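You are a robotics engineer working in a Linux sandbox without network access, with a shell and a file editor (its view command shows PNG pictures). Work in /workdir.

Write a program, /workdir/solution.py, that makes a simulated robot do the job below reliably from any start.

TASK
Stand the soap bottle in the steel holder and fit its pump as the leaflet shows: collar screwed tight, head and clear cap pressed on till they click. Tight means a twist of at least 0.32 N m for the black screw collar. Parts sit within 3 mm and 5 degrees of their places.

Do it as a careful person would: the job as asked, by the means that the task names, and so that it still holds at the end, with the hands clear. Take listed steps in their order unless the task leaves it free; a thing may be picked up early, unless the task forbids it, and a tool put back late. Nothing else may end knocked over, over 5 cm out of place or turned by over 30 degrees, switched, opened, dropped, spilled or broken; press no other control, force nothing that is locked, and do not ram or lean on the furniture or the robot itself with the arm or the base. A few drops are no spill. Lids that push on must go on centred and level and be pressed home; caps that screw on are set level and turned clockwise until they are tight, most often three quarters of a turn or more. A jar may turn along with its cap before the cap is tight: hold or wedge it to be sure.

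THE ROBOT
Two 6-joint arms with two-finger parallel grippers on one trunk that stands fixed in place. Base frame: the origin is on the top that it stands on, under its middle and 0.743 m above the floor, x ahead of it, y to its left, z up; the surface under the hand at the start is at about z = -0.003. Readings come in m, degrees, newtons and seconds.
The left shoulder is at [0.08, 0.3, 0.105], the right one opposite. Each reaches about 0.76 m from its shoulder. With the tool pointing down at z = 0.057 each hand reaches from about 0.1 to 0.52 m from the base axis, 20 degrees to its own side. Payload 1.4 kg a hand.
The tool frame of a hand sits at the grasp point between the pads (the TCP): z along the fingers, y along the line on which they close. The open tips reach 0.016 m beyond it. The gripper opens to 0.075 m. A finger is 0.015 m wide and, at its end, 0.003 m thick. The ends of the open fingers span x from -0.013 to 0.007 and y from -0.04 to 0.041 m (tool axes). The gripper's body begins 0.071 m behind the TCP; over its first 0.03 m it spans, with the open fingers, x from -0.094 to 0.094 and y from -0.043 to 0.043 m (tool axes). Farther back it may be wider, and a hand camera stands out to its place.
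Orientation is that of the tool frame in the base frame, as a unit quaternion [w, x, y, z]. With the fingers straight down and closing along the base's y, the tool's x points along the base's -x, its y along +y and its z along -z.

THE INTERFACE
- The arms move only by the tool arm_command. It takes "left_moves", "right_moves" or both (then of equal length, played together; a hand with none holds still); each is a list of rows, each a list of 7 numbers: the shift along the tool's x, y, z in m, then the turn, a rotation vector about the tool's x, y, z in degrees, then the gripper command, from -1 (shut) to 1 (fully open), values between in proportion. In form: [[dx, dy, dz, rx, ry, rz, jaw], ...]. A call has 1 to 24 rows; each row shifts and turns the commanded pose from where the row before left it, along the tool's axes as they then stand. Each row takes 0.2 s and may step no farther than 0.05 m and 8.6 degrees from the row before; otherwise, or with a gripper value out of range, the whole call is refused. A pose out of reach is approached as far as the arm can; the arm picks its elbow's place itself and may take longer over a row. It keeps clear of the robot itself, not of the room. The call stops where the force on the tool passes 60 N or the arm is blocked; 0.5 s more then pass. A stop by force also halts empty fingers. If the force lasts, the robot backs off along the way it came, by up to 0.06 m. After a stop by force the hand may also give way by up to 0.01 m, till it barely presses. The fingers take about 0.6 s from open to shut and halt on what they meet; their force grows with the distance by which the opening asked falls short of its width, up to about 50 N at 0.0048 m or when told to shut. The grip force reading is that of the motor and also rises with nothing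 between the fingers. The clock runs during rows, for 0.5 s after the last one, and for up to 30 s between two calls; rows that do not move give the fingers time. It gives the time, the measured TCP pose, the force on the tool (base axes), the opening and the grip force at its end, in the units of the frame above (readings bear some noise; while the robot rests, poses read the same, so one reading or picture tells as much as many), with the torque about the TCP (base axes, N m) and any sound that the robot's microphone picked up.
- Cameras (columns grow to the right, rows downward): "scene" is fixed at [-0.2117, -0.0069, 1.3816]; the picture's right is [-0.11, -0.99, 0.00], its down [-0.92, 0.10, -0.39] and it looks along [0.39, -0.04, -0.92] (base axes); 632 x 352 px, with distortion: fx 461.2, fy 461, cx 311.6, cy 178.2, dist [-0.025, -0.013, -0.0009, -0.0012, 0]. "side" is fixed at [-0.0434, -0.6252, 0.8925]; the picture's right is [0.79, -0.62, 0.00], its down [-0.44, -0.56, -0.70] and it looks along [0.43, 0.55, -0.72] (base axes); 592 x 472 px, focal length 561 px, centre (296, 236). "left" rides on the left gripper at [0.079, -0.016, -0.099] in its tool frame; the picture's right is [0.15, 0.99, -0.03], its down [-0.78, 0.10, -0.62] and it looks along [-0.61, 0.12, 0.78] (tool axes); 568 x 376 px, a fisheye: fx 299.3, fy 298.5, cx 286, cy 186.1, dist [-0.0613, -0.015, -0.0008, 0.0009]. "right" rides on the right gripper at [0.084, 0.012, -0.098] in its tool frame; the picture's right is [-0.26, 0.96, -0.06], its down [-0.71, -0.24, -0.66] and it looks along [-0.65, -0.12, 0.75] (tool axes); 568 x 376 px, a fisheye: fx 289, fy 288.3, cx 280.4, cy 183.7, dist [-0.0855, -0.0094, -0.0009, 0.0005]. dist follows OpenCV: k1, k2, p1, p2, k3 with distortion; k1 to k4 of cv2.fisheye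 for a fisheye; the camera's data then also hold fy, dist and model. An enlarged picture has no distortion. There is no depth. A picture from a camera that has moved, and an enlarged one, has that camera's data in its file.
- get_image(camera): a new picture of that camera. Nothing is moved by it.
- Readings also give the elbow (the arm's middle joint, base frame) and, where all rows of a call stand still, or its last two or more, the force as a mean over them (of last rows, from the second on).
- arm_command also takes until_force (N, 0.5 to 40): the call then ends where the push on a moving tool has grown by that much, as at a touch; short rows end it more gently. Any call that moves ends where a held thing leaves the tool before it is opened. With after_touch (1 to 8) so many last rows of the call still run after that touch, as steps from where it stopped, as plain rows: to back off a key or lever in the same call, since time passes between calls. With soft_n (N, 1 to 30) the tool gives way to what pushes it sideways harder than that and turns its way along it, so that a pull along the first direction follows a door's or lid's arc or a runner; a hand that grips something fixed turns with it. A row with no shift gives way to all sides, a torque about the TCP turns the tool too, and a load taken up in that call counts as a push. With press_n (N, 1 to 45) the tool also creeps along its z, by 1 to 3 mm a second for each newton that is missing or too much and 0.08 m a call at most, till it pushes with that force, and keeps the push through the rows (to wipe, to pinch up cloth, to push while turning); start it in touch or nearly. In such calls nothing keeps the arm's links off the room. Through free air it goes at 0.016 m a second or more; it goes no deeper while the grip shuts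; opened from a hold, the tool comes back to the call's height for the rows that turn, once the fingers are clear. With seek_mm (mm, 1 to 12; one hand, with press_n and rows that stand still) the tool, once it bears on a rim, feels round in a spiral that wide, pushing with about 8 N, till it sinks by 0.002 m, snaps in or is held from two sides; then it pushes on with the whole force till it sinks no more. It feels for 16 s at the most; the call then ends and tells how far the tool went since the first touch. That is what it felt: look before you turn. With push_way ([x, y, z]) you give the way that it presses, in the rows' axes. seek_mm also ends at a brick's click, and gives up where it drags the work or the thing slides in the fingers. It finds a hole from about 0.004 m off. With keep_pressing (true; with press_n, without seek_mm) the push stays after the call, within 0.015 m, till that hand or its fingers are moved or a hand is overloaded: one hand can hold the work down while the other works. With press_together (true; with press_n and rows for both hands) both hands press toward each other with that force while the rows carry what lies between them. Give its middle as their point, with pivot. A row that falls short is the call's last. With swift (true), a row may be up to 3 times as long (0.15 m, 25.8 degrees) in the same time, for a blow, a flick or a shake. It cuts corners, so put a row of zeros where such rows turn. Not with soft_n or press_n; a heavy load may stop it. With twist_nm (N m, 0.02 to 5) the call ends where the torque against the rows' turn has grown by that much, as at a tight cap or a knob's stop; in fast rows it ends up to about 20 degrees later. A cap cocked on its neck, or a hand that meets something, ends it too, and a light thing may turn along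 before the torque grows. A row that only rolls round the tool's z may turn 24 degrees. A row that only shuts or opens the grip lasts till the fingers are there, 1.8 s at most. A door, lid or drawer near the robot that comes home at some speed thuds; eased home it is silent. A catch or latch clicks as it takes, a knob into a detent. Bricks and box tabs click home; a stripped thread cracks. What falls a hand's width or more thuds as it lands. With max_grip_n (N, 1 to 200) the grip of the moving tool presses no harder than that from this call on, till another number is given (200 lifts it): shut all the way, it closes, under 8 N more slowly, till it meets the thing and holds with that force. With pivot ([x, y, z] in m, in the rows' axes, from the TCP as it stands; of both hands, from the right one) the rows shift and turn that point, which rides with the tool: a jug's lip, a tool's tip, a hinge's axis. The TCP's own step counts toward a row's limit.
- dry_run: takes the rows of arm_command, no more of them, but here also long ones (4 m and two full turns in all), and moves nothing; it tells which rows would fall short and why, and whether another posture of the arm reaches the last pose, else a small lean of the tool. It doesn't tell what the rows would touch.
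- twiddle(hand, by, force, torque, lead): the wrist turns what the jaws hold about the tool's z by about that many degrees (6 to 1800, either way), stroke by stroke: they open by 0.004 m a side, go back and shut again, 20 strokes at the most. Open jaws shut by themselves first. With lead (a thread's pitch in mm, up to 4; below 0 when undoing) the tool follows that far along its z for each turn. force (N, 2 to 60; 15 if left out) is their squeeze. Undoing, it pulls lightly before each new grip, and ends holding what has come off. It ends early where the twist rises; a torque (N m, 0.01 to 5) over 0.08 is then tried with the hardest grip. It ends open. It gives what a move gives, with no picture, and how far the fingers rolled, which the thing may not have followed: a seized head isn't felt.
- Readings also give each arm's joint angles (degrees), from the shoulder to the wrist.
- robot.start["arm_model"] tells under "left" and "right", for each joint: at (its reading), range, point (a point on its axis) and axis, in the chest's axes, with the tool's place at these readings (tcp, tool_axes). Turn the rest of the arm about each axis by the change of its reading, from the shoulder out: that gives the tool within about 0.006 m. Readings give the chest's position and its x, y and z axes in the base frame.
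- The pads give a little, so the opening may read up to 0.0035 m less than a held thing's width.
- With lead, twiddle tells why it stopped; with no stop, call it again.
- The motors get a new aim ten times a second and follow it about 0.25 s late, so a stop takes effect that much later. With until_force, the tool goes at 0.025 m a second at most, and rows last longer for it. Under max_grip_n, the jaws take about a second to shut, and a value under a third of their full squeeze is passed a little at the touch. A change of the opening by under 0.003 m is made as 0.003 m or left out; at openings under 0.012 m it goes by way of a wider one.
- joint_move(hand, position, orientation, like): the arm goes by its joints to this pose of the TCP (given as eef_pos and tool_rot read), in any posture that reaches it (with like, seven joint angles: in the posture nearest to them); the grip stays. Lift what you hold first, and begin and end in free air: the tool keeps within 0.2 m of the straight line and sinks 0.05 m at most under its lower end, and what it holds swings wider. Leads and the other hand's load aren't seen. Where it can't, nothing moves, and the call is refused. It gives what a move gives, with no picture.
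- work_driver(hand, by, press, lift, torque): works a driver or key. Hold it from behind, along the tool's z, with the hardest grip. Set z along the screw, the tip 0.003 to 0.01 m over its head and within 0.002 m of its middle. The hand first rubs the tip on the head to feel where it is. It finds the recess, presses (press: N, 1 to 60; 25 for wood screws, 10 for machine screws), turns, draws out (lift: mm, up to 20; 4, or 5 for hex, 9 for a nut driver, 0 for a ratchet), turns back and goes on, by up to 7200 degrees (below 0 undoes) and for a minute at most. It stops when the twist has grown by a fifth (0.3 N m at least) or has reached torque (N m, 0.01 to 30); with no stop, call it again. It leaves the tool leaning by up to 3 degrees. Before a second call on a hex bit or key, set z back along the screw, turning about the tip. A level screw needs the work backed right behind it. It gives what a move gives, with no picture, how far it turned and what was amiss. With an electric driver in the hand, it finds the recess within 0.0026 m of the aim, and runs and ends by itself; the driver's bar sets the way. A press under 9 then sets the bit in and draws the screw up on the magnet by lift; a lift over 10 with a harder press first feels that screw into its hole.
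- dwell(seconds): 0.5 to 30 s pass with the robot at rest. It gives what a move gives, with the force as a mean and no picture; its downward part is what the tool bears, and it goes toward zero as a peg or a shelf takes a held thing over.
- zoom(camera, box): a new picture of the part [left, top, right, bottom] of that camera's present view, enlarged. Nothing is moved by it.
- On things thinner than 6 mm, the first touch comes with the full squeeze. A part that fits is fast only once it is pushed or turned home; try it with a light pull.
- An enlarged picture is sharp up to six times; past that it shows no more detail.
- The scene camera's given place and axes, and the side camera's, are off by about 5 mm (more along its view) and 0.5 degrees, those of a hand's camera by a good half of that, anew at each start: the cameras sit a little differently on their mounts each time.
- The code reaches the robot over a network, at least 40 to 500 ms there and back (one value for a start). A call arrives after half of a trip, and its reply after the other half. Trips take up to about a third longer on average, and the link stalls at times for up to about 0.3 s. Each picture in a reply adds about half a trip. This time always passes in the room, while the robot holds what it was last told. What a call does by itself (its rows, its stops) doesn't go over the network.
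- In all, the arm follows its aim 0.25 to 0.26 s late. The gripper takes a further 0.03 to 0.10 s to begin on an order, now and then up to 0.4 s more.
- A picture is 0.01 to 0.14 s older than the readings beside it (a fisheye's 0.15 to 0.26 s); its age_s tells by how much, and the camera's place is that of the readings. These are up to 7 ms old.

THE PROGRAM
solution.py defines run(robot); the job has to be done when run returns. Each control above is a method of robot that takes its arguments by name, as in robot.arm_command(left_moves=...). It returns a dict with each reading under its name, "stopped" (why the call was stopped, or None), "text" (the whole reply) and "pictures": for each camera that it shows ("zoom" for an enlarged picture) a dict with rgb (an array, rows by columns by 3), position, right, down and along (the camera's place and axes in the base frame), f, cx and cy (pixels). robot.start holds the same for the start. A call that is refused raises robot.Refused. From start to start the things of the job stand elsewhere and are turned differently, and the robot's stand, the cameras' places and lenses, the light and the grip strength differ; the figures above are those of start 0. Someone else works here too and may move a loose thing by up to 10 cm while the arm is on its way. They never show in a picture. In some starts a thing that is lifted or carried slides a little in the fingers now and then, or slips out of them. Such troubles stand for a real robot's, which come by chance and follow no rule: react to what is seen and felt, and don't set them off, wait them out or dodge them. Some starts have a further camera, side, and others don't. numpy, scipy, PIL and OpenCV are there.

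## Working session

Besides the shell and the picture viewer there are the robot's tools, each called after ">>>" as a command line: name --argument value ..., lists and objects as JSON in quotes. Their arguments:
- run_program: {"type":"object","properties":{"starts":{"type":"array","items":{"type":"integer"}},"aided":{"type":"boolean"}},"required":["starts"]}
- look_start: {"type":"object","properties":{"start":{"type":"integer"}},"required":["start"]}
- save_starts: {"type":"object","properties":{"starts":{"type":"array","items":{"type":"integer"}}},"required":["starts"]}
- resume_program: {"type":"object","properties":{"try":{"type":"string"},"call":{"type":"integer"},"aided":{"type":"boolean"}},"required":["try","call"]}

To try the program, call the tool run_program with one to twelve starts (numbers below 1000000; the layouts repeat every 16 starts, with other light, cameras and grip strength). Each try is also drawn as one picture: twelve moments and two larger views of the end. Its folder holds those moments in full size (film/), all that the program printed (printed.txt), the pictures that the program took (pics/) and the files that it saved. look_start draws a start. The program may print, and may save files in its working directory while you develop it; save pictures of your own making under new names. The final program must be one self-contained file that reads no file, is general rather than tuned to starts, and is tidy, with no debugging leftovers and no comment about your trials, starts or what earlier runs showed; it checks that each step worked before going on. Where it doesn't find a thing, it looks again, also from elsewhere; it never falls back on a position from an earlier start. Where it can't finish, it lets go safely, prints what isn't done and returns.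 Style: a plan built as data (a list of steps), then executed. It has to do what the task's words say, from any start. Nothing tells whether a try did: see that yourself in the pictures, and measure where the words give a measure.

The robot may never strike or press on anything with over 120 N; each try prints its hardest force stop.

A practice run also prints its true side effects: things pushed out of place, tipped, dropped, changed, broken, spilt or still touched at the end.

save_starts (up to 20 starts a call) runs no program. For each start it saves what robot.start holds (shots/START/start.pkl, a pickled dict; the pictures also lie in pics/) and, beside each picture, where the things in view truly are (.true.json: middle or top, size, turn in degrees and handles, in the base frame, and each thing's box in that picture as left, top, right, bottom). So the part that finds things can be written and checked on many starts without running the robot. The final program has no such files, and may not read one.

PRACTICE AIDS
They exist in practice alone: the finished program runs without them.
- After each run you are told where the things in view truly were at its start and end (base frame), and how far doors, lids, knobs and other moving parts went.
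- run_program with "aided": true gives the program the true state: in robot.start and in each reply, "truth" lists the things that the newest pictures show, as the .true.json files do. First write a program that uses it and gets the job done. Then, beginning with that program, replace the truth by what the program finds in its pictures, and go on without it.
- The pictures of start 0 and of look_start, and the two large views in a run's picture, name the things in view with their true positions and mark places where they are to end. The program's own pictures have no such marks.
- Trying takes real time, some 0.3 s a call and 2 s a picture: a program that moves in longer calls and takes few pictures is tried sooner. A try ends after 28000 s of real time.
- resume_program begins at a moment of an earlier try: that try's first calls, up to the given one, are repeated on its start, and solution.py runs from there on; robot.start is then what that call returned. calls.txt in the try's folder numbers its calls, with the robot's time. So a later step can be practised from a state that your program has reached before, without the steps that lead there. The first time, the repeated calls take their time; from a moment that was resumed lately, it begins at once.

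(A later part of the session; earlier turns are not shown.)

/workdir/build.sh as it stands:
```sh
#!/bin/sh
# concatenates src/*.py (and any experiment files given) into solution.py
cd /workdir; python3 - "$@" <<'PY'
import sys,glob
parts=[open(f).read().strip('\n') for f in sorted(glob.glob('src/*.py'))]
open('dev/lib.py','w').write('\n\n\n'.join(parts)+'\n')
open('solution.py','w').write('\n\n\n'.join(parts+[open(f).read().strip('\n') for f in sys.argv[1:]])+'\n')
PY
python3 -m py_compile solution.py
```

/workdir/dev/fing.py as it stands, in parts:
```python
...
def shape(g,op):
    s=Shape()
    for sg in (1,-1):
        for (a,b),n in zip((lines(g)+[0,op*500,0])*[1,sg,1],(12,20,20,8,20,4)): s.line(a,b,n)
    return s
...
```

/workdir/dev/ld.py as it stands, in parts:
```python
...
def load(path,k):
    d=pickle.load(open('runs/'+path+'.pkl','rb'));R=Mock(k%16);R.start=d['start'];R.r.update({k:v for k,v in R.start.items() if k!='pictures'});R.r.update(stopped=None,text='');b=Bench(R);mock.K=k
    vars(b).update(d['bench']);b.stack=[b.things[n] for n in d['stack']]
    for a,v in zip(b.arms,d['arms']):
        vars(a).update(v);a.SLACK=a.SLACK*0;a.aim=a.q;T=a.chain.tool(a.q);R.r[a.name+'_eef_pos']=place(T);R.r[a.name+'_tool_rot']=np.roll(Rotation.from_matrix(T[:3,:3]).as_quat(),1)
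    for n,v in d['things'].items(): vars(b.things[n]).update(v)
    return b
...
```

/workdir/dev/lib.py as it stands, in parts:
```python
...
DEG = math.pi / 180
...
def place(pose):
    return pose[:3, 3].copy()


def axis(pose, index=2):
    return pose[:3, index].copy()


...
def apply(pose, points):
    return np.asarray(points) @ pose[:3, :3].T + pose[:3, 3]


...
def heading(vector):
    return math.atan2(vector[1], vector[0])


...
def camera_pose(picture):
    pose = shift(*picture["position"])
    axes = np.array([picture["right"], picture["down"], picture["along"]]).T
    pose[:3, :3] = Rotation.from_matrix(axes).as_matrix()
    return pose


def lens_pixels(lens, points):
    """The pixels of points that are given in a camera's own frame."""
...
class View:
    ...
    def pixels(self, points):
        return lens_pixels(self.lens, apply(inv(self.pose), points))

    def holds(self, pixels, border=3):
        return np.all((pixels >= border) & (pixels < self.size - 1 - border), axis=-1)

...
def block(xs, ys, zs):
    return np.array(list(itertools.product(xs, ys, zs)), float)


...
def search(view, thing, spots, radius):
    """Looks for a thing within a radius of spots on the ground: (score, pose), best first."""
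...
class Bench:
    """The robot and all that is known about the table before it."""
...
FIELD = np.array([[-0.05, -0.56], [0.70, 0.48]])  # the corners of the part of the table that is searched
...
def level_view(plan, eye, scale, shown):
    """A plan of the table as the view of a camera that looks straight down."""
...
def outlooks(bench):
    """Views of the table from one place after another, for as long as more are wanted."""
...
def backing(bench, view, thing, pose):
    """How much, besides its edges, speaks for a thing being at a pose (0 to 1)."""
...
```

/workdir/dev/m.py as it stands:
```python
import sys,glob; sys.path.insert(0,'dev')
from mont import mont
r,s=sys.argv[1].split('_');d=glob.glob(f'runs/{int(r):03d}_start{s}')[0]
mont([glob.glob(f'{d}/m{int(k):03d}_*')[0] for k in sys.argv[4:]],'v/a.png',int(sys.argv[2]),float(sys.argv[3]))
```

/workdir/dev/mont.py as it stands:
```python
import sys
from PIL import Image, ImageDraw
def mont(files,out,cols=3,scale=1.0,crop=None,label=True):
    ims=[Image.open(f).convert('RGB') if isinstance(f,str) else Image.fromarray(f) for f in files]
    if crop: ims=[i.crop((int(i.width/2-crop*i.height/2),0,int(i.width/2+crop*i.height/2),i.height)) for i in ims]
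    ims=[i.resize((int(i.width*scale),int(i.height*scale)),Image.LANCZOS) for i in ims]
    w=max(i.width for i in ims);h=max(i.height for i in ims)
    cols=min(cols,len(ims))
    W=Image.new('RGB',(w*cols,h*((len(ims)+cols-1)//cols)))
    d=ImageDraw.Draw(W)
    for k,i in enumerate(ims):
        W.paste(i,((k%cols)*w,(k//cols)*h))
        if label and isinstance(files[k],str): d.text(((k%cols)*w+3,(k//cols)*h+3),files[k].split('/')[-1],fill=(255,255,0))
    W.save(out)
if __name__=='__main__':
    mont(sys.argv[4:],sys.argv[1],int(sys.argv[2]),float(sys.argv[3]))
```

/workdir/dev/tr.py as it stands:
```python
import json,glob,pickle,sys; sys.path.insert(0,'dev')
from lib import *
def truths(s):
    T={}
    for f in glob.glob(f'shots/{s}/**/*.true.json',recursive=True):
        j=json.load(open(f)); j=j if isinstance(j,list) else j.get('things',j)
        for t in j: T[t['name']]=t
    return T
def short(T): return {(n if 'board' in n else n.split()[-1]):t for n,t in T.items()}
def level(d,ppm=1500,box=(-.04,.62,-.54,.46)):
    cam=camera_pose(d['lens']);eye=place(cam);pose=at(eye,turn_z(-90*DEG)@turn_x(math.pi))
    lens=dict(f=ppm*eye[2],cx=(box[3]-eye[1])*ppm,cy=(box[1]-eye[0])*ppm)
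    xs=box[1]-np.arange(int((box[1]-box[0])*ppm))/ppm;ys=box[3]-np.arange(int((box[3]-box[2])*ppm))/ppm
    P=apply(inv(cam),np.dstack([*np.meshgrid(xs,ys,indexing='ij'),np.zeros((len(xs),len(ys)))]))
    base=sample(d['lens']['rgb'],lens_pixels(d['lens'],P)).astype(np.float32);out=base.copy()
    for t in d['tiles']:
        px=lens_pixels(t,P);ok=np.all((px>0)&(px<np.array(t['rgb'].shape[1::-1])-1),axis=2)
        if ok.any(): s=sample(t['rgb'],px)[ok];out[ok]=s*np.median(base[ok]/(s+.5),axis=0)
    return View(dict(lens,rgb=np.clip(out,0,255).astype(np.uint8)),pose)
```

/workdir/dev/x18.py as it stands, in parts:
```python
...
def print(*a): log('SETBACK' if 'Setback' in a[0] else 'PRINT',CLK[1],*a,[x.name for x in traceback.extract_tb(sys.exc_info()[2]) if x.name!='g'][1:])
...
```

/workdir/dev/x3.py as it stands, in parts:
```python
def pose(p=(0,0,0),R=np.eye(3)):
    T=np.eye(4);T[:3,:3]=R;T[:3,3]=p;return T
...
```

```bash
cd /workdir && awk '/== set_on cap/{f=1} f' runs/047_start60/log.txt | head -36 | sed 's/array//g; s/  */ /g' | cut -c1-200
```

```text
== set_on cap [1232.8, 701] cpu 135
 recog 712 cap #68 [0.54 0.57] sup 102 True [ 404. -165. 9.] t90 h72
 plan cap left direct q [-43. 53. -30. 39. -44. 54.] lean 51
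 meas 720 cap #69 sc [0.63] at [ 403.2 -165.1 9.8] t90 hold [35.6 -1.9 36.1]
 meas 722 cap #70 sc [0.71] at [ 403.8 -164.7 9.8] t90 hold [17.2 -0.7 22.3]
 meas 724 cap #71 sc [0.69] at [ 403.7 -164.6 9.2] t90 hold [12.1 -3.1 12.6]
 meas 731 cap #72 sc [0.52] at [ 403.4 -162.7 45.2] t89 hold [-6.5 -0.4 8.6]
 watch ('left', ([-67., 13., -7., 84., 41., 91.]))
 meas 736 cap #73 sc [0.61] [0.] side 3.8 z 79.4 tilt 1.2 spin -0.0 P105.66 hold [-6.5 -0.4 8.6]
SETBACK 736 Setback in the step 'set the clear cap on the collar': the head isn't seen where it should be. ['set_on', 'measure']
 gripped 35.4
 !! [1321.8, 742] None thud
 stood down 752
TRUE holder[320 50 8] y-9 t0 bottle[ 0 0 49] y80 t0 pump[-1 -1 74] y18 t0 collar[ 0 0 104] y94 t0 head[ -1 -3 144] y-11 t0 cap[-285 18 3] y-117 t90
 recog 761 holder #74 [0.63 0.59] sup 522 True [325. 48. 76.] t0 h-101
== set_on cap [1364.5, 761] cpu 149
 recog 772 cap #75 [0.19 0.21] sup -31 False [ 408. -147. 31.] t101 h-90
 not there cap 772
 planview scene 786
 recog 796 cap #76 [0.56 0.15] sup 22 True [ 611. -178. 3.] t91 h85
 !! [1447.1, 799] stopped in row 12 (right hand): the force on the tool passed its limit at 60 N (the readings are from after the stop); the commanded pose is now the measured one None
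SETBACK 799 Setback in the step 'set the clear cap on the collar': the right arm stopped: stopped in row 12 (right hand): the force on the tool passed its limit at 60 N (the readings are from after th
 stood down 805
TRUE holder[320 50 8] y-9 t0 bottle[ 0 0 49] y80 t0 pump[-1 -1 74] y18 t0 collar[ 0 0 104] y94 t0 head[ -1 -3 144] y-11 t0 cap[-285 18 3] y-117 t90
 recog 814 holder #77 [0.63 0.59] sup 515 True [326. 48. 76.] t0 h-76
== set_on cap [1471.6, 814] cpu 172
 recog 825 cap #78 [0.26 0.14] sup -30 False [ 592. -163. 4.] t90 h-91
 not there cap 825
 planview scene 839
 recog 849 cap #79 [0.19 0.51] sup 23 True [ 509. -113. 16.] t82 h177
 recog 857 cap #80 [0.22 0.18 0.25] sup -35 True [ 506. -124. 32.] t100 h57
 not there cap 857
 recog 865 cap #81 [0.44 0.23] sup 17 True [ 484. -340. 11.] t89 h87
 recog 871 cap #82 [0.31 0.27 0.32] sup 6 True [ 523. -339. 18.] t86 h87
 not there cap 871
 recog 881 cap #83 [0.22 0.29] sup -11 False [512. -5. 25.] t89 h58
```

```bash
cd /workdir && python dev/m.py 047_start60 3 0.8 71 72 73; sed -n 733,752p runs/047_start60/calls.txt | tr '\n' ';'; ls runs/047_start60/pics | sed -n 1,3p; ls runs/047_start60/film
```

```text
733 1306.0 s arm_command;734 1309.1 s arm_command;735 1311.1 s arm_command;736 1312.7 s zoom;737 1314.5 s arm_command;738 1315.6 s arm_command;739 1317.3 s arm_command;740 1318.6 s arm_command;741 1319.8 s arm_command;742 1321.8 s arm_command;743 1327.6 s arm_command;744 1331.2 s arm_command;745 1332.9 s arm_command;746 1336.9 s arm_command;747 1338.1 s arm_command;748 1339.2 s arm_command;749 1340.5 s arm_command;750 1342.9 s arm_command;751 1348.9 s arm_command;752 1351.2 s arm_command;000_left.json
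000_left.png
000_right.json
00_0s.png
01_625s.png
02_1589s.png
03_1848s.png
04_2081s.png
05_2273s.png
06_2400s.png
07_2585s.png
08_2658s.png
09_2723s.png
10_2812s.png
11_2831s.pngTraceback (most recent call last):
  File "/workdir/dev/m.py", line 3, in <module>
    r,s=sys.argv[1].split('_');d=glob.glob(f'runs/{int(r):03d}_start{s}')[0]
                                 ~~~~~~~~~~~~~~~~~~~~~~~~~~~~~~~~~~~~~~~~^^^
IndexError: list index out of range
```

View /workdir/v/a.png

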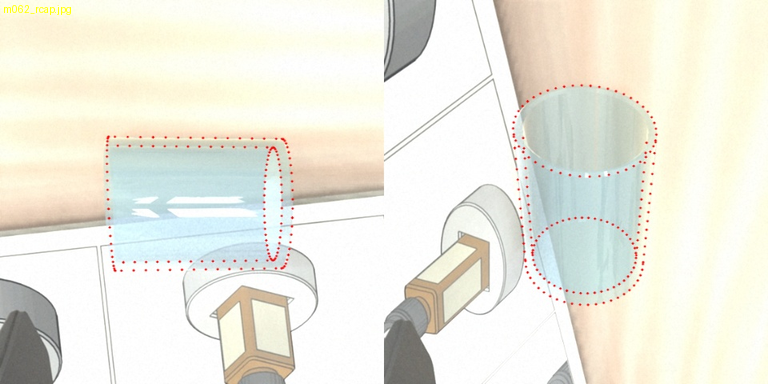

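View /workdir/runs/047_start60/film.png

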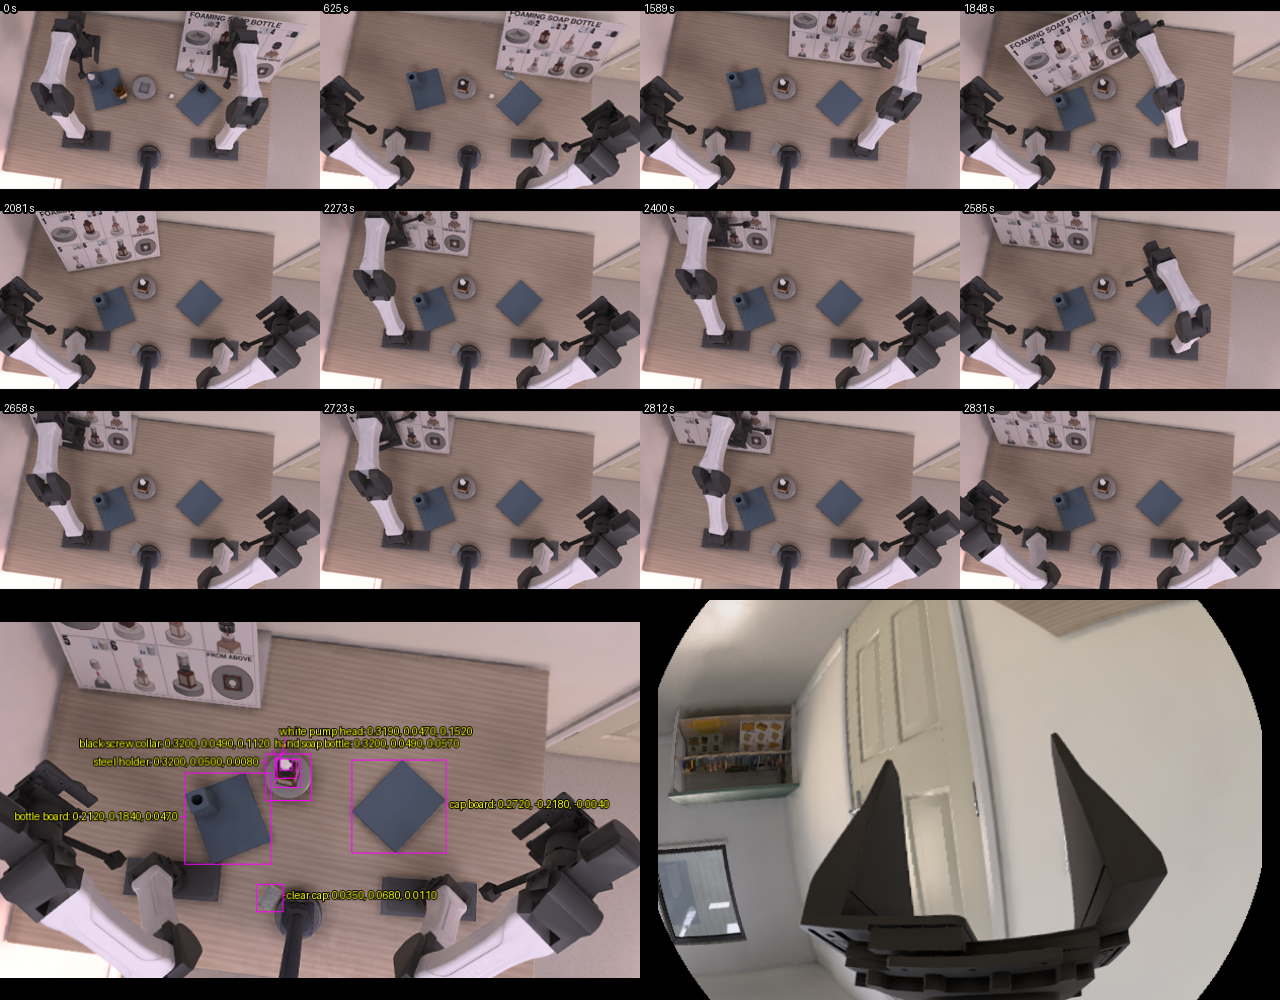

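```bash
cd /workdir && grep -h "^survey" runs/047_start*/log.txt | awk 'NR%2' | sed 's/  */ /g' | cut -c1-260; python dev/m.py 47_60 3 0.8 71 72 73
```

```text
survey [14.4, 21] leaflet[-6 8 3] t0/0 holder[-9 6 3] t1/0 rack[-12 5 2] t0/0 board[-10 7 3] t0/0 bottle[-7 8 -6] t1/0 pump[-11 7 4] t0/0 collar[-6 6 -5] t1/0 head[-6 5 -5] t1/0 cap[-10 7 3] t90/90
survey [16.6, 24] leaflet[3 1 0] t0/0 holder[3 2 1] t2/0 rack[2 1 0] t0/0 board[2 3 1] t0/0 bottle[ 6 5 -3] t7/0 pump[2 1 1] t0/0 collar[ 2 1 -7] t1/0 head[1 3 0] t0/0 cap[ 0 2 -8] t90/90
survey [15.5, 24] leaflet[11 0 9] t0/0 holder[9 2 9] t0/0 rack[ 7 2 10] t0/0 board[10 1 10] t0/0 bottle[7 9 7] t10/0 pump[ 7 2 11] t0/0 collar[9 1 9] t11/14 head[ 9 -1 1] t0/0 cap[10 3 9] t90/90
survey [16.2, 25] leaflet[-4 1 8] t0/0 holder[-4 3 9] t0/0 rack[-3 2 9] t0/0 board[-6 7 9] t0/0 bottle[-1 0 0] t1/0 pump[-3 1 10] t0/0 collar[-4 3 1] t0/0 head[-4 3 1] t0/0 cap[-2 3 1] t90/90
survey [14.5, 21] leaflet[1 5 6] t0/0 holder[-1 5 6] t2/0 rack[-2 4 5] t0/0 board[-1 7 6] t0/0 bottle[ 6 12 3] t14/0 pump[-2 5 6] t0/0 collar[0 4 2] t10/0 head[-1 6 -1] t0/0 cap[ 0 6 -2] t90/90
survey [15.6, 21] leaflet[ 5 -8 1] t0/0 holder[-10 0 0] t0/0 rack[-9 -2 0] t0/0 board[-10 2 1] t0/0 bottle[-8 2 -9] t1/0 pump[-9 -2 0] t0/0 collar[-12 -2 -8] t1/0 head[-13 -3 -7] t1/0 cap[-13 -3 -7] t91/90
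survey [15.1, 21] leaflet[ 4 -5 3] t0/0 holder[-4 -3 2] t0/0 rack[-4 -5 4] t0/0 board[-3 -3 2] t0/0 bottle[-2 -2 -4] t0/0 pump[-4 -3 5] t0/0 collar[-3 -5 -5] t0/0 head[-4 -4 2] t0/0 cap[-12 -14 -5] t91/90
survey [14.5, 25] leaflet[1 0 5] t0/0 holder[-1 3 4] t0/0 rack[-1 4 3] t0/0 board[-1 4 4] t0/0 bottle[7 4 1] t13/0 pump[0 3 4] t0/0 collar[ 0 0 -4] t1/0 head[ 0 1 -4] t0/0 cap[-2 3 4] t91/90
survey [15.5, 21] leaflet[-3 1 10] t0/0 holder[-3 3 10] t0/0 rack[-4 1 10] t0/0 board[-7 6 10] t0/0 bottle[0 1 3] t0/0 pump[-2 0 11] t0/0 collar[-3 3 2] t0/0 head[-2 3 3] t0/0 cap[-3 3 2] t90/90
survey [16.6, 21] leaflet[15 -8 10] t0/0 holder[ 5 -6 10] t1/0 rack[ 4 -7 9] t0/0 board[ 8 -3 10] t0/0 bottle[ 3 -7 0] t1/0 pump[ 3 -7 9] t0/0 collar[ 6 -4 9] t0/0 head[ 6 -7 2] t0/0 cap[ 8 -9 2] t93/90
survey [15.5, 21] ? holder[-3 4 8] t0/0 rack[-3 3 8] t0/0 board[-5 7 8] t0/0 bottle[ 4 11 3] t13/0 pump[-2 4 9] t0/0 collar[-3 2 4] t10/0 head[-4 4 8] t0/0 cap[-4 4 8] t90/90
survey [14.2, 28] leaflet[25 -3 7] t0/0 holder[18 -4 6] t0/0 rack[20 -4 7] t0/0 board[17 -4 6] t0/0 bottle[23 1 -3] t2/0 pump[21 -4 8] t0/0 collar[17 -4 6] t1/0 head[18 -3 -1] t0/0 cap[17 -6 6] t86/90
```

View /workdir/v/a.png

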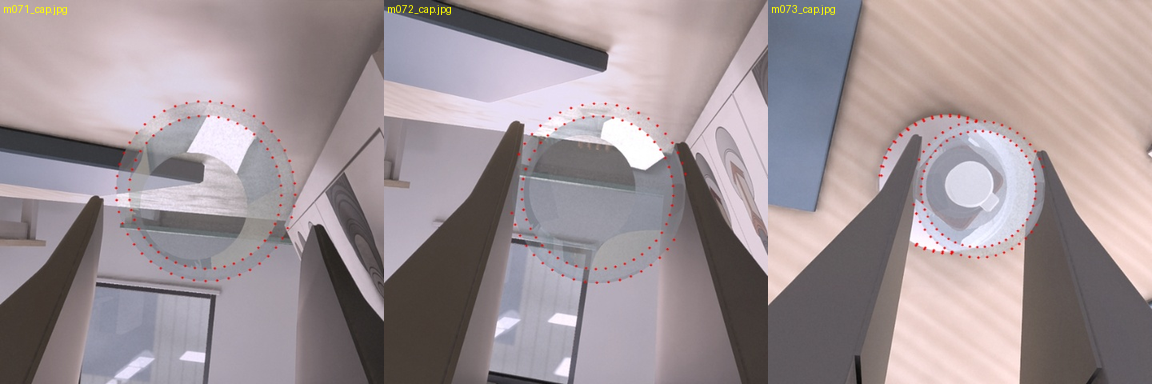

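```bash
cd /workdir; for d in runs/041_start35 runs/046_start{40,45,47,62} runs/047_start{48,49,50,52,53,54,55,59,60}; do echo -n "$(basename $d) "; awk '/== set_on head/{f=1} /== set_on cap/{f=0} f' $d/log.txt | grep "meas.* head.*spin\|push.* 48" | sed 's/.*spin \([-0-9.]*\).*/\1/; s/.*push.*click.*/CLICK/; s/.*push.*/push/' | tr '\n' ' '; grep TRUE $d/log.txt | tail -1 | sed 's/.*bottle\[[^]]*\] \(y[-0-9]*\).*head\[\([^]]*\)\] \(y[-0-9]* t[0-9]*\).*/| \1 \3/'; done
```

```text
041_start35 -1.0 -1.6 -0.0 -1.2 -0.7 CLICK -0.8 | y177 y177 t1
046_start40 0.7 0.4 -1.1 CLICK -1.5 | y33 y-149 t1
046_start45 -1.0 -1.0 0.6 0.3 -0.3 CLICK 1.0 | y-38 y143 t0
046_start47 -0.5 0.0 -1.0 CLICK -1.2 | y-50 y-51 t1
046_start62 0.1 -0.2 -0.1 0.6 0.4 CLICK 0.4 | y23 y113 t0
047_start48 -0.2 0.0 0.1 -2.3 CLICK -2.5 | y83 y-10 t1
047_start49 0.3 -0.6 -0.0 -1.2 CLICK -1.3 | y93 y-90 t0
047_start50 -1.4 -1.2 -3.9 CLICK -4.0 | y14 y-168 t0
047_start52 -1.0 0.4 0.9 CLICK -1.1 | y180 y179 t0
047_start53 -0.1 0.3 0.2 0.3 0.3 CLICK 0.4 | y-45 y135 t1
047_start54 -0.4 0.2 -0.3 -0.5 CLICK -0.2 | y-113 y-23 t0
047_start55 0.0 -0.2 -0.6 CLICK -0.7 | y125 y-55 t1
047_start59 -0.9 0.4 0.0 -0.0 0.0 CLICK -4.7 -4.4 | y-12 y164 t1
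047_start60 0.9 0.2 -0.2 -1.0 CLICK -1.4 | y80 y-11 t0
```

View /workdir/runs/047_start60/plan19.jpg

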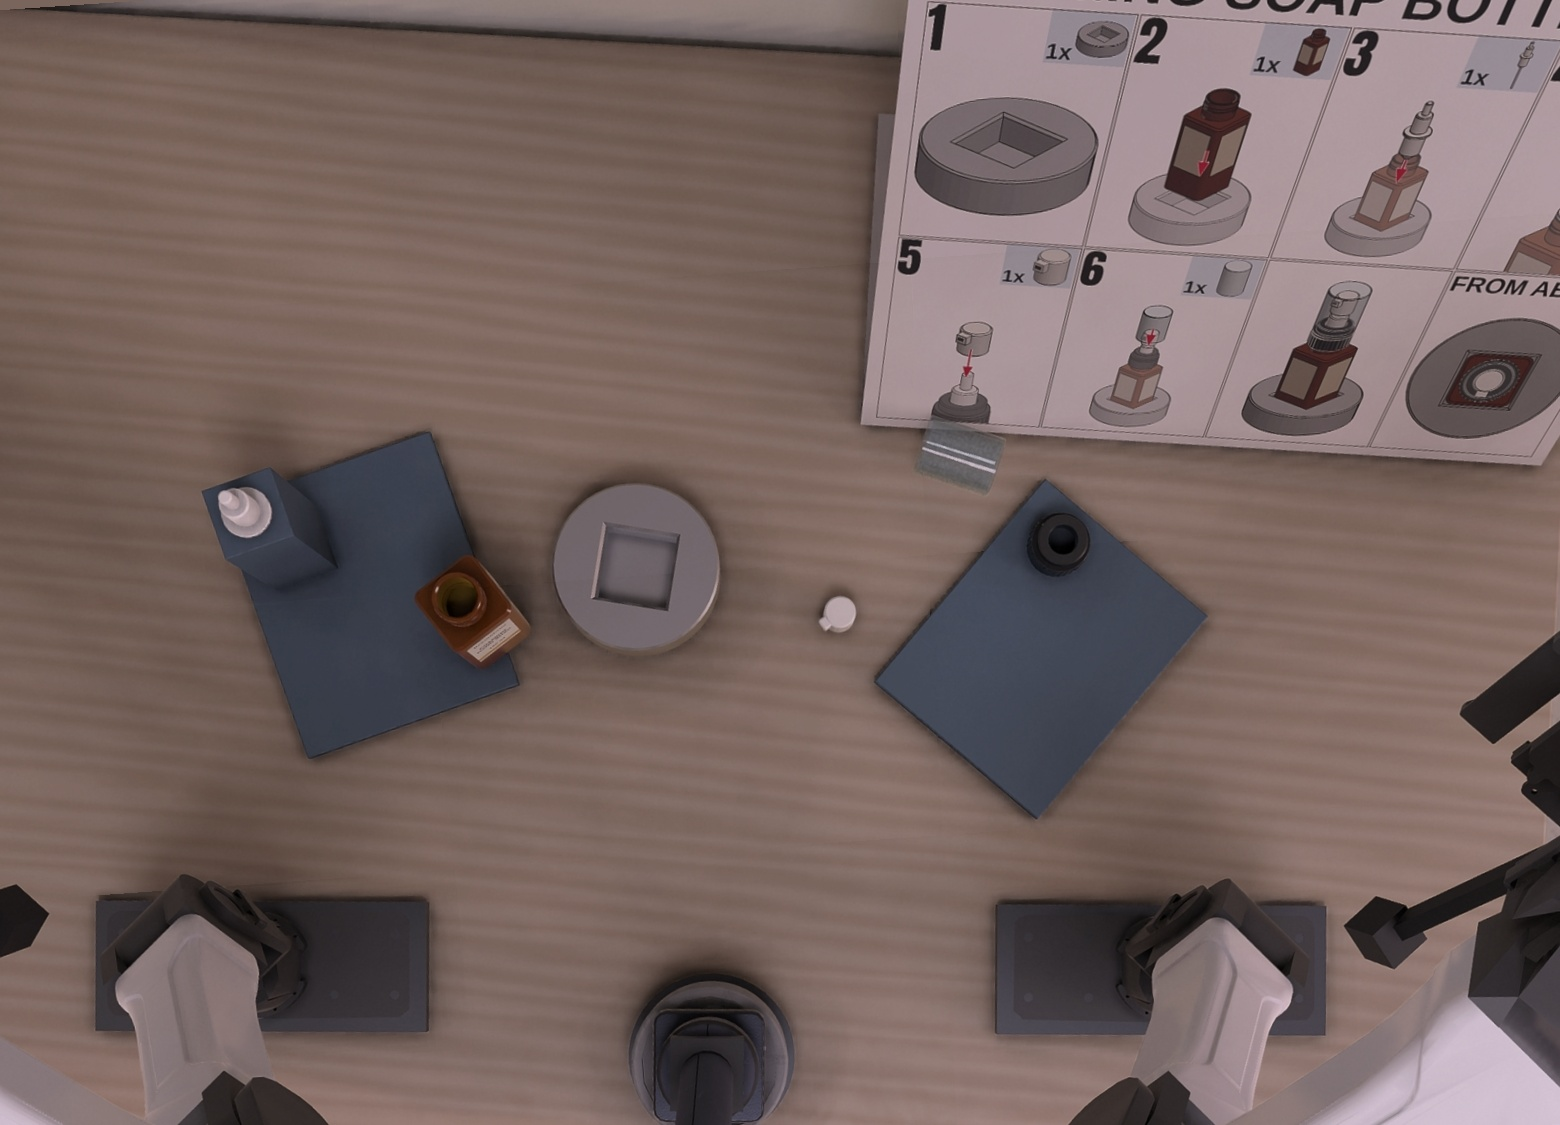

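```bash
cd /workdir && cat dev/ld.py; ls runs/047_start60/state*; python - <<'E'
import pickle,numpy as np
np.set_printoptions(precision=3,suppress=True)
for n in (701,761):
    d=pickle.load(open(f'runs/047_start60/state{n}.pkl','rb'))
    print(d['things']['leaflet'].get('pose'), list(d['cams']))
E
grep -n "def leaflet_shape" -A16 src/40_shape.py; grep -n "def stand_shape" -A24 src/40_shape.py; cat dev/sv.py
```

```text
import sys; sys.path.insert(0,'dev')
from mock import *
import mock
def load(path,k):
    d=pickle.load(open('runs/'+path+'.pkl','rb'));R=Mock(k%16);R.start=d['start'];R.r.update({k:v for k,v in R.start.items() if k!='pictures'});R.r.update(stopped=None,text='');b=Bench(R);mock.K=k
    vars(b).update(d['bench']);b.stack=[b.things[n] for n in d['stack']]
    for a,v in zip(b.arms,d['arms']):
        vars(a).update(v);a.SLACK=a.SLACK*0;a.aim=a.q;T=a.chain.tool(a.q);R.r[a.name+'_eef_pos']=place(T);R.r[a.name+'_tool_rot']=np.roll(Rotation.from_matrix(T[:3,:3]).as_quat(),1)
    for n,v in d['things'].items(): vars(b.things[n]).update(v)
    return b
if __name__=='__main__':
    b=load('039_start21/state192',21);c=b.things['cap'];c.pose=shift(*np.array([.565,-.18,.012])-c.middle())@c.pose
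    P=Arm.play
    def pl(a,aims,*x,**k):
        print(a.name,a.q/DEG,aims[-1]/DEG,[int(1000*gaps_to(a.bodies(u,a.opening),[b.things['leaflet'].body()])[0]) for u in aims],place(a.tool_at(aims[-1]))*1000);P(a,aims,*x,**k)
    Arm.play=pl
    mock.locate(b,c);c.pose=None;print(b.floor,b.room(b.arms[1],b.arms[1].q,b.obstacles(b.arms[1])));b.park(*b.arms)
runs/047_start60/state1118.pkl
runs/047_start60/state130.pkl
runs/047_start60/state1301.pkl
runs/047_start60/state218.pkl
runs/047_start60/state280.pkl
runs/047_start60/state344.pkl
runs/047_start60/state629.pkl
runs/047_start60/state699.pkl
runs/047_start60/state701.pkl
runs/047_start60/state761.pkl
runs/047_start60/state814.pkl
None ['scene', 'side']
None ['scene', 'side']
185:def leaflet_shape():
186-    """The leaflet on its wedge, at its largest; the edges are those near its left front corner."""
187-    side = np.array([[0, 0, 0], [0, 210, 292]])
188-    slope = unit(side[1])
189-    shape = Shape().solid(side, side + [460, 0, 0], [[0, 210, 0], [460, 210, 0]])
190-    shape.line(side[0], [170, 0, 0], 40).line(side[0], 130 * slope, 40)
191-    panel = [[x, -0.5, 0] + up * slope for x, up in ((9.5, 6.5), (110, 6.5), (110, 133), (9.5, 133))]
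192-    return shape.loop(panel, 12)
193-
194-
195-def finger_shape():
196-    """One finger in the tool's frame, its pad at y = 0."""
197-    tip, waist = block((-5, 7), (0, 2.8), (16,)), block((-28, 7), (0.8, 7.6), (-12,))
198-    shape = Shape(berth=1).solid(tip, waist).solid(waist, block((-75, 7), (3, 25), (-55, -70)))
199-    return shape.solid(block((-110, -70), (3, 22), (-52, -70)))
200-
201-
232:def stand_shape(bases):
233-    """The robot's fixed parts: the mast in the middle and the arms' feet."""
234-    shape = Shape().solid(ring(56, -10, 12), ring(56, 60, 12))
235-    shape.solid(ring(42, 60, 8), ring(42, 130, 8)).solid(ring(24, 130, 8), ring(24, 600, 8) - [100, 0, 0])
236-    shape.solid(block((-185, -90), (-58, 58), (690, 790)))
237-    for base in bases:
238-        foot = np.r_[base[:2], 0] / MM
239-        shape.solid(oblong(42, 108, -10) + foot, oblong(42, 108, 24) + foot)
240-        shape.solid(ring(42, 24, 10) + foot, ring(42, 80, 10) + foot)
241-    return shape
242-
243-
244-def fence_shape():
245-    """The bounds that the arms keep within, since walls stand behind the table and left of it."""
246-    shape = Shape().solid(block((690, 900), (-900, 900), (0, 900)))
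247-    return shape.solid(block((-900, 900), (540, 900), (0, 900)))
"""offline survey test; args 0..29"""
import sys,time,os; sys.path.insert(0,'dev')
from tr import *
import lib
NM=dict(rack='bottle board',board='cap board')
FS=sorted(glob.glob('runs/02[78]*/data.pkl'))
def load(s):
    if s<16:
        d=pickle.load(open(f'data/survey{s}.pkl','rb'));T=short(truths(s));v=level(d,box=(-.05,.7,-.56,.48));Q=[d['q']['left'],d['q']['right']];T={n:T[NM.get(n,n)] for n in all_things()}
    else:
        d=pickle.load(open(FS[s-16],'rb'));T=d['truth0'];v=View(d['plan']['pic'],d['plan']['T']);Q=d['q'];s=int(FS[s-16].split('start')[1].split('/')[0])
    class R: start=dict(pickle.load(open(f'shots/{s%16}/start.pkl','rb')))
    b=Bench(R)
    for a,q in zip(b.arms,Q): a.q=a.parked=np.array(q)
    L=d['lens'] if 'lens' in d else d['start']['pictures']['scene'];H,W=v.rgb.shape[:2]
    px=lens_pixels(L,apply(inv(camera_pose(L)),v.on_level(np.dstack(np.meshgrid(np.arange(W),np.arange(H))),0)))
    v=level_view(v.rgb.copy(),place(v.pose),1500,np.all((px>0)&(px<np.array(L['rgb'].shape[1::-1])-1),axis=2))
    lib.plan_view=lambda *a:v
    return s,b,next(outlooks(b)),T
SC=[];_bf=lib.best_first
def bf(f): r=_bf(f);SC[:]=r;return r
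lib.best_first=bf
if __name__=='__main__':
  for k in map(int,sys.argv[1:]):
    s,b,v,T=load(k);o=[];t0=time.time()
    for n,t in b.things.items():
        p=next(sightings(b,v,t),None);f=list(SC) if n!='pump' else [(1,p)];tr=T[n];c=np.array(tr['centre'])
        if n=='leaflet': c=apply(at(c,turn_z(tr['yaw']*DEG)),-np.array(tr['size'])/2)
        ok=[norm(((place(x[1]) if n=='leaflet' else apply(x[1],t.shape.middle))-c)[:2])<.036 for x in f]
        good=[x for x,g in zip(f,ok) if g];bad=[x for x,g in zip(f,ok) if not g]
        n!='pump' and o.append('%s%s%s/%s'%(n[:2],'' if ok[:1]==[True] else '!!',*['%d'%(100*x[0][0]) if x else '-' for x in (good,bad)]))
        if n=='leaflet': o[-1]+='(%d,%d)'%(norm((place(f[0][1])-c)[:2])*1000,wrap(heading(axis(f[0][1],0))-tr['yaw']*DEG)/DEG)
        for tag,x in (('F',bad),('T',good)):
            if bad and x and (not good or bad[0][0]>good[0][0]-.06) and (tag=='F' or not ok[0]) and n!='rack':
                im=v.rgb.copy();B=t.body(x[0][1]);P=v.pixels(apply(B.frame,visible_edges(B,place(v.pose),[B],v.screens(v.pose))[0]));r=220 if n=='leaflet' else 110 if n=='bottle' else 75
                im=cv2.resize(cv2.getRectSubPix(im,(2*r,2*r),tuple(P.mean(0))),(200,200),interpolation=cv2.INTER_AREA)
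                for u in ((P-P.mean(0))*100/r+100)[::2]: cv2.circle(im,tuple(u.astype(int)),0,(255,0,0),-1)
                cv2.putText(im,'%d %s %s %d'%(s,n[:3],tag,x[0][0]*100),(2,14),0,.5,(255,255,0));cv2.imwrite(f'/tmp/fp/{n}_{k}_{tag}.png',im[...,::-1])
        if good: t.pose=good[0][1];P=t.shape.points;print(n,*(v.tone(apply(t.pose,.6*P+.4*P.mean(0)))-v.ground_tone),file=open('/tmp/tones','a'));v.leave_out(t.body())
    print(k,s,*o,'%.0fs'%(time.time()-t0),flush=True)
```

```bash
cd /workdir && ./build.sh && cat > dev/lf.py <<'E'
"""offline leaflet search on saved plans"""
import sys,time,os,glob,pickle; sys.path.insert(0,'dev')
from lib import *
import lib
np.set_printoptions(precision=2,suppress=True,linewidth=190)
def load(run):
    st=sorted(glob.glob(run+'/state*.pkl'),key=os.path.getmtime);pl=sorted(glob.glob(run+'/plan*.jpg'),key=lambda f:int(f.split('plan')[-1][:-4]))
    d=pickle.load(open(st[0],'rb'))
    class R: start=d['start']
    b=Bench(R)
    for a in b.arms: a.q=a.parked.copy()
    L=R.start['pictures']['scene'];rgb=cv2.imread(pl[0])[...,::-1];H,W=rgb.shape[:2]
    xs,ys=(np.arange(far,near,-1/1500) for near,far in FIELD.T)
    px=lens_pixels(L,apply(inv(camera_pose(L)),np.dstack([*np.meshgrid(xs,ys,indexing='ij'),np.outer(xs,0*ys)])))
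    v=level_view(rgb.copy(),place(camera_pose(L)),1500,np.all((px>0)&(px<np.array(L['rgb'].shape[1::-1])-1),axis=2))
    lib.plan_view=lambda *a:v
    return b,next(outlooks(b)),d
if __name__=='__main__':
  for run in sys.argv[1:]:
    b,v,d=load(run);t=b.things['leaflet']
    step = max(0.12 * v.pose[2, 3], 0.05)
    spots = block(*(np.arange(near + step / 2, far, step) for near, far in FIELD.T), [b.table])
    f=search(v,t,spots[v.holds(v.pixels(spots))],.55*step)
    print(run)
    for s,p in f: print('  %.2f %.2f'%(s,backing(b,v,t,p)),place(p)*1000,'%.0f'%(heading(axis(p,0))/DEG))
E
python dev/lf.py runs/047_start60 runs/047_start59; cat src/50_fit.py | sed -n 55,109p
```

```text
runs/047_start60
  0.72 0.39 [687.26 257.74  -0.14] -93
  0.69 0.26 [691.37 335.59   0.3 ] -93
  0.68 0.03 [690.56 315.8   -0.06] -93
  0.67 0.28 [688.58 278.12  -0.32] -93
  0.66 0.26 [682.71 172.93  -0.13] -93
  0.64 0.29 [683.95 195.05  -0.11] -93
  0.62 0.24 [684.18 208.54   0.61] -93
  0.60 0.33 [676.06  58.8    0.55] -93
runs/047_start59
  0.59 0.67 [ 483.22 -194.06   -0.28] -91
  0.57 0.31 [-40.75 260.09   0.72] -92
  0.41 0.06 [ 489.06 -383.21   -0.34] -88
  0.39 0.19 [ 434.36 -268.06   -0.27] -77
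  0.37 0.03 [ 637.41 -244.13    0.16] -89
  0.37 0.08 [407.62  30.43   0.01] -92
  0.36 0.25 [ 473.26 -401.99    0.1 ] -162
  0.16 0.02 [ 675.87 -542.42    0.36] -28
                changes = np.array([(inv(c[v]) @ o[b].frame - frame)[:3].ravel() for c, o in varied])
                levers = slopes[:, :, None] * np.c_[points, np.ones(len(points))][:, None]
                rows.append(np.c_[levers.reshape(-1, 12) @ changes.T / 1e-3, offsets,
                                  clear / (4 * blur ** 2 + reach ** 2)])
        if rows:
            table = np.vstack(rows)
            slopes, offsets, trust = table[:, :-2], table[:, -2], table[:, -1]
            step = np.zeros(len(spread))
            for _ in range(5):
                weights = trust / (1 + ((slopes @ step - offsets) / (0.35 * reach)) ** 2)
                step = np.linalg.solve(slopes.T * weights @ slopes + np.eye(len(spread)),
                                       slopes.T @ (weights * offsets) - values / spread)
            values = values + step * spread
    met, count = tally[..., 0], tally[..., 1]
    return Match(values, met.sum() / (count.sum() + 10), met / (count + 10), np.sum(met - 0.3 * count))


def edge_scores(view, bodies, span, shrink, screened=True):
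    """How well bodies' edges meet a picture's, for each shift within a span of shrunk pixels."""
    maps, window = view.edge_maps(shrink), (2 * span + 1, 2 * span + 1)
    screens = view.screens(view.pose) if screened else []
    found = [edge_pixels(view.lens, inv(view.pose) @ body.frame,
                         *visible_edges(body, place(view.pose), bodies, screens)) for body in bodies]
    pixels, normals = (np.vstack(part) for part in zip(*found))
    directions = np.round(np.arctan2(normals[:, 1], normals[:, 0]) / math.pi * len(maps)) % len(maps)
    cells = np.c_[directions, (pixels + 0.5) / shrink][view.holds(pixels)].astype(int)
    cells = set(map(tuple, cells.tolist()))
    return sum((cv2.getRectSubPix(maps[direction], window, cell) for direction, *cell in cells),
               np.zeros(window, np.float32)) / (len(cells) + 10)


def outline_scores(view, body, colour, span, shrink):
    """The same for its outline: along what share of it the inside is nearer to the colour."""
    hull = cv2.convexHull(np.float32(view.pixels(apply(body.frame, body.shape.points)) / shrink))[:, 0]
    low = hull.min(axis=0)
    size = np.minimum(hull.max(axis=0) - low, 200).astype(int) + 2
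    stencil = cv2.fillConvexPoly(np.zeros(size[::-1], np.float32), np.int32((hull - low) * 16), 1, 8, 4)
    window = cv2.warpAffine(view.patches(colour, shrink), np.c_[np.eye(2), span + 0.5 - low],
                            size + 2 * span)
    return cv2.matchTemplate(window, stencil, cv2.TM_CCORR) / cv2.arcLength(hull, True)


def summit(scores, shrink):
    """The best of such scores and its shift in pixels, small shifts being favoured a little."""
    away = np.linspace(-1, 1, len(scores)) ** 2
    _, best, _, where = cv2.minMaxLoc(scores * (1 - 0.04 * (away + away[:, None])))
    return best, (np.array(where) - len(scores) // 2) * shrink


def slide(view, bodies, point, reach):
    """The shift across the line of sight, within a reach, that best lays bodies near a point on a picture."""
    scale = view.magnification(point)
    shrink = max(2, round(reach * scale / 30))
    _, moved = summit(edge_scores(view, bodies, int(reach * scale / shrink) + 1, shrink), shrink)
    return view.pose[:3, :2] @ moved / scale
```

```bash
cd /workdir && sed -n 1,54p src/50_fit.py; sed -n 1,125p src/40_shape.py
```

```text
# ---------------------------------------------------------------- laying shapes over pictures

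# score: the share of edge points that are borne out; scores: the same by view and body;
# support: the number of such points beyond what chance would give
Match = namedtuple("Match", "values score scores support")


def visible_edges(body, eye, bodies, screens=()):
    """The edge points of a body, and their tangents, that neither bodies nor screens hide."""
    points, tangents = body.shape.outline(apply(inv(body.frame), eye))
    covers = [(other, -0.15 * MM) for other in bodies] + list(screens)
    for other, margin in covers:
        back = inv(other.frame)
        shown = ~other.shape.hides(apply(back @ body.frame, points), apply(back, eye), margin)
        points, tangents = points[shown], tangents[shown]
    return points, tangents


def edge_pixels(lens, frame, points, tangents):
    """Pixels and picture normals of edge points; the frame leads into the camera's."""
    pixels = lens_pixels(lens, apply(frame, points))
    along = unit(lens_pixels(lens, apply(frame, points + 1e-5 * tangents)) - pixels)
    return pixels, along[:, ::-1] * [1, -1]


def fit(views, arrange, spread, reaches=(8, 5, 3, 2), start=None):
    """Finds the values for which bodies' edges lie best on those of the pictures.

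    arrange(values) gives the views' camera poses and the bodies. The values are expected to
    lie within `spread` of zero. Each round looks for edges within its reach, in pixels.
    """
    spread = np.asarray(spread, float)
    values = np.zeros(len(spread)) if start is None else np.array(start, float)
    for number, reach in enumerate((*reaches, None)):
        cameras, bodies = arrange(values)
        if number % 3 == 0:
            edges = {(v, b): visible_edges(body, place(cameras[v]), bodies, view.screens(cameras[v]))
                     for v, view in enumerate(views) for b, body in enumerate(bodies)}
        varied = [arrange(values + 1e-3 * step) for step in np.diag(spread)] if reach else []
        rows, tally = [], np.zeros((len(views), len(bodies), 2))
        for (v, b), (points, tangents) in edges.items():
            view, frame = views[v], inv(cameras[v]) @ bodies[b].frame
            pixels, normals = edge_pixels(view.lens, frame, points, tangents)
            shown = view.holds(pixels)
            if shown.sum() < 4:
                continue
            points, pixels, normals = points[shown], pixels[shown], normals[shown]
            offsets, clear = view.nearest_edges(pixels, normals, reach or 3)
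            seen = apply(frame, points)
            blur = math.hypot(1.1, 0.2 * MM * view.lens["f"] / np.median(norm(seen, axis=1)))
            tally[v, b] = np.sum(clear * np.exp(-(offsets / blur) ** 2)), len(points)
            if reach:
                moved = lens_pixels(view.lens, seen[:, None] + 1e-6 * np.eye(3)) - pixels[:, None]
                slopes = np.einsum("nij,nj->ni", moved, normals) / 1e-6
# ---------------------------------------------------------------- shapes (measures in mm)

Body = namedtuple("Body", "shape frame")  # the frame is a pose that may also scale
POST = np.array([-34.0, 43.5, 108.7])  # the top of the post on its board


def ring(radius, height, count=32):
    angles = (np.arange(count) + 0.5) * 2 * math.pi / count
    return np.c_[radius * np.cos(angles), radius * np.sin(angles), np.full(count, height)]


def oblong(half_x, half_y, height):
    return np.array([[1, 1, 1], [-1, 1, 1], [-1, -1, 1], [1, -1, 1]]) * [half_x, half_y, height]


def block(xs, ys, zs):
    return np.array(list(itertools.product(xs, ys, zs)), float)


class Shape:
    """Convex solids that hide and collide, and the edges that show in a picture."""

    def __init__(self, opaque=True, berth=0.0):
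        """The berth is the extra room that the shape wants round it when it moves."""
        self.opaque, self.berth = opaque, berth * MM
        self.points, self.tangents = np.zeros((0, 3)), np.zeros((0, 3))
        self.walls, self.solids, self.corners = [], [], []

    def solid(self, *corners):
        corners = np.vstack(corners) * MM
        self.corners.append(corners)
        self.solids.append(np.unique(ConvexHull(corners).equations.round(7), axis=0))
        return self

    def edge(self, points, tangents):
        self.points = np.vstack([self.points, points * MM])
        self.tangents = np.vstack([self.tangents, unit(tangents + 0 * points)])
        return self

    def line(self, start, end, count):
        way = np.subtract(end, start)
        return self.edge(start + np.outer((np.arange(count) + 0.5) / count, way), way)

    def loop(self, corners, count):
        for start, end in zip(corners, np.roll(corners, 1, axis=0)):
            self.line(start, end, count)
        return self

    def circle(self, radius, height):
        points = ring(radius, height, 48 if radius > 6 else 24)
        return self.edge(points, np.cross(UP, points))

    def lathe(self, *profile):
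        """A convex turned body through (radius, height) pairs."""
        for point in profile:
            self.circle(*point)
        self.walls += [np.array(pair) * MM for pair in zip(profile, profile[1:])
                       if abs(pair[1][1] - pair[0][1]) > 3]
        return self.solid(*[ring(*point) for point in profile])

    def outline(self, eye):
        """Points and tangents of all edges, with the outlines of round walls as an eye sees them."""
        points, tangents = [self.points], [self.tangents]
        distance = math.hypot(*eye[:2])
        for wall, side in itertools.product(self.walls, (1, -1)):
            if distance > 1.2 * wall[0, 0]:
                angle = heading(eye) + side * math.acos(wall[0, 0] / distance)
                start, end = wall[:, [0, 0, 1]] * [math.cos(angle), math.sin(angle), 1]
                count = 14 if norm(end - start) > 12 * MM else 6
                points.append(start + np.outer((np.arange(count) + 0.5) / count, end - start))
                tangents.append(np.tile(unit(end - start), (count, 1)))
        return np.vstack(points), np.vstack(tangents)

    def hides(self, points, eye, margin):
        """Which points lie behind a solid that is grown by the margin; clear ones show their inside."""
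        hidden = np.zeros(len(points), bool)
        for planes in self.solids:
            here = points @ planes[:, :3].T + planes[:, 3] - margin
            there = planes[:, :3] @ eye + planes[:, 3] - margin
            cut = here / (here - there + 1e-15)
            enters = np.where(here > 0, np.where(there > 0, 2, cut), 0).max(axis=1)
            leaves = np.where((here <= 0) & (there > 0), cut, 1).min(axis=1)
            hidden |= (enters < leaves) & (self.opaque or here.max(axis=1) > -0.3 * MM)
        return hidden

    def middle(self):
        corners = np.vstack(self.corners)
        return (corners.min(axis=0) + corners.max(axis=0)) / 2

    def radius(self):
        return norm(np.vstack(self.corners) - self.middle, axis=1).max()

    def skin(self):
        """Points spread over the surface, corners first."""
        shares = np.array([(a, b, 12 - a - b) for a in range(13) for b in range(13 - a)]) / 12
        points = np.vstack(self.corners + [(shares @ corners[ConvexHull(corners).simplices])
                                           .reshape(-1, 3) for corners in self.corners])
        kept, spacing = [], 7 * MM + 1.2 * self.berth
        while len(points):
            kept.append(points[0])
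            points = points[norm(points - points[0], axis=1) > spacing]
        return np.array(kept)

    def gaps(self, points):
        """About how far each point lies outside the solids."""
        return np.min([(points @ planes[:, :3].T + planes[:, 3]).max(axis=1)
                       for planes in self.solids], axis=0)


def joined(bodies):
    """One shape for bodies that stand on the axis of the first."""
    whole = Shape()
    for shape, frame in bodies:
        pose = inv(bodies[0].frame) @ frame
        whole.edge(apply(pose, shape.points) / MM, shape.tangents @ pose[:3, :3].T)
        whole.walls += [wall + [0, pose[2, 3]] for wall in shape.walls]
        for corners in shape.corners:
            whole.solid(apply(pose, corners) / MM)
    return whole


def holder_shape():
```

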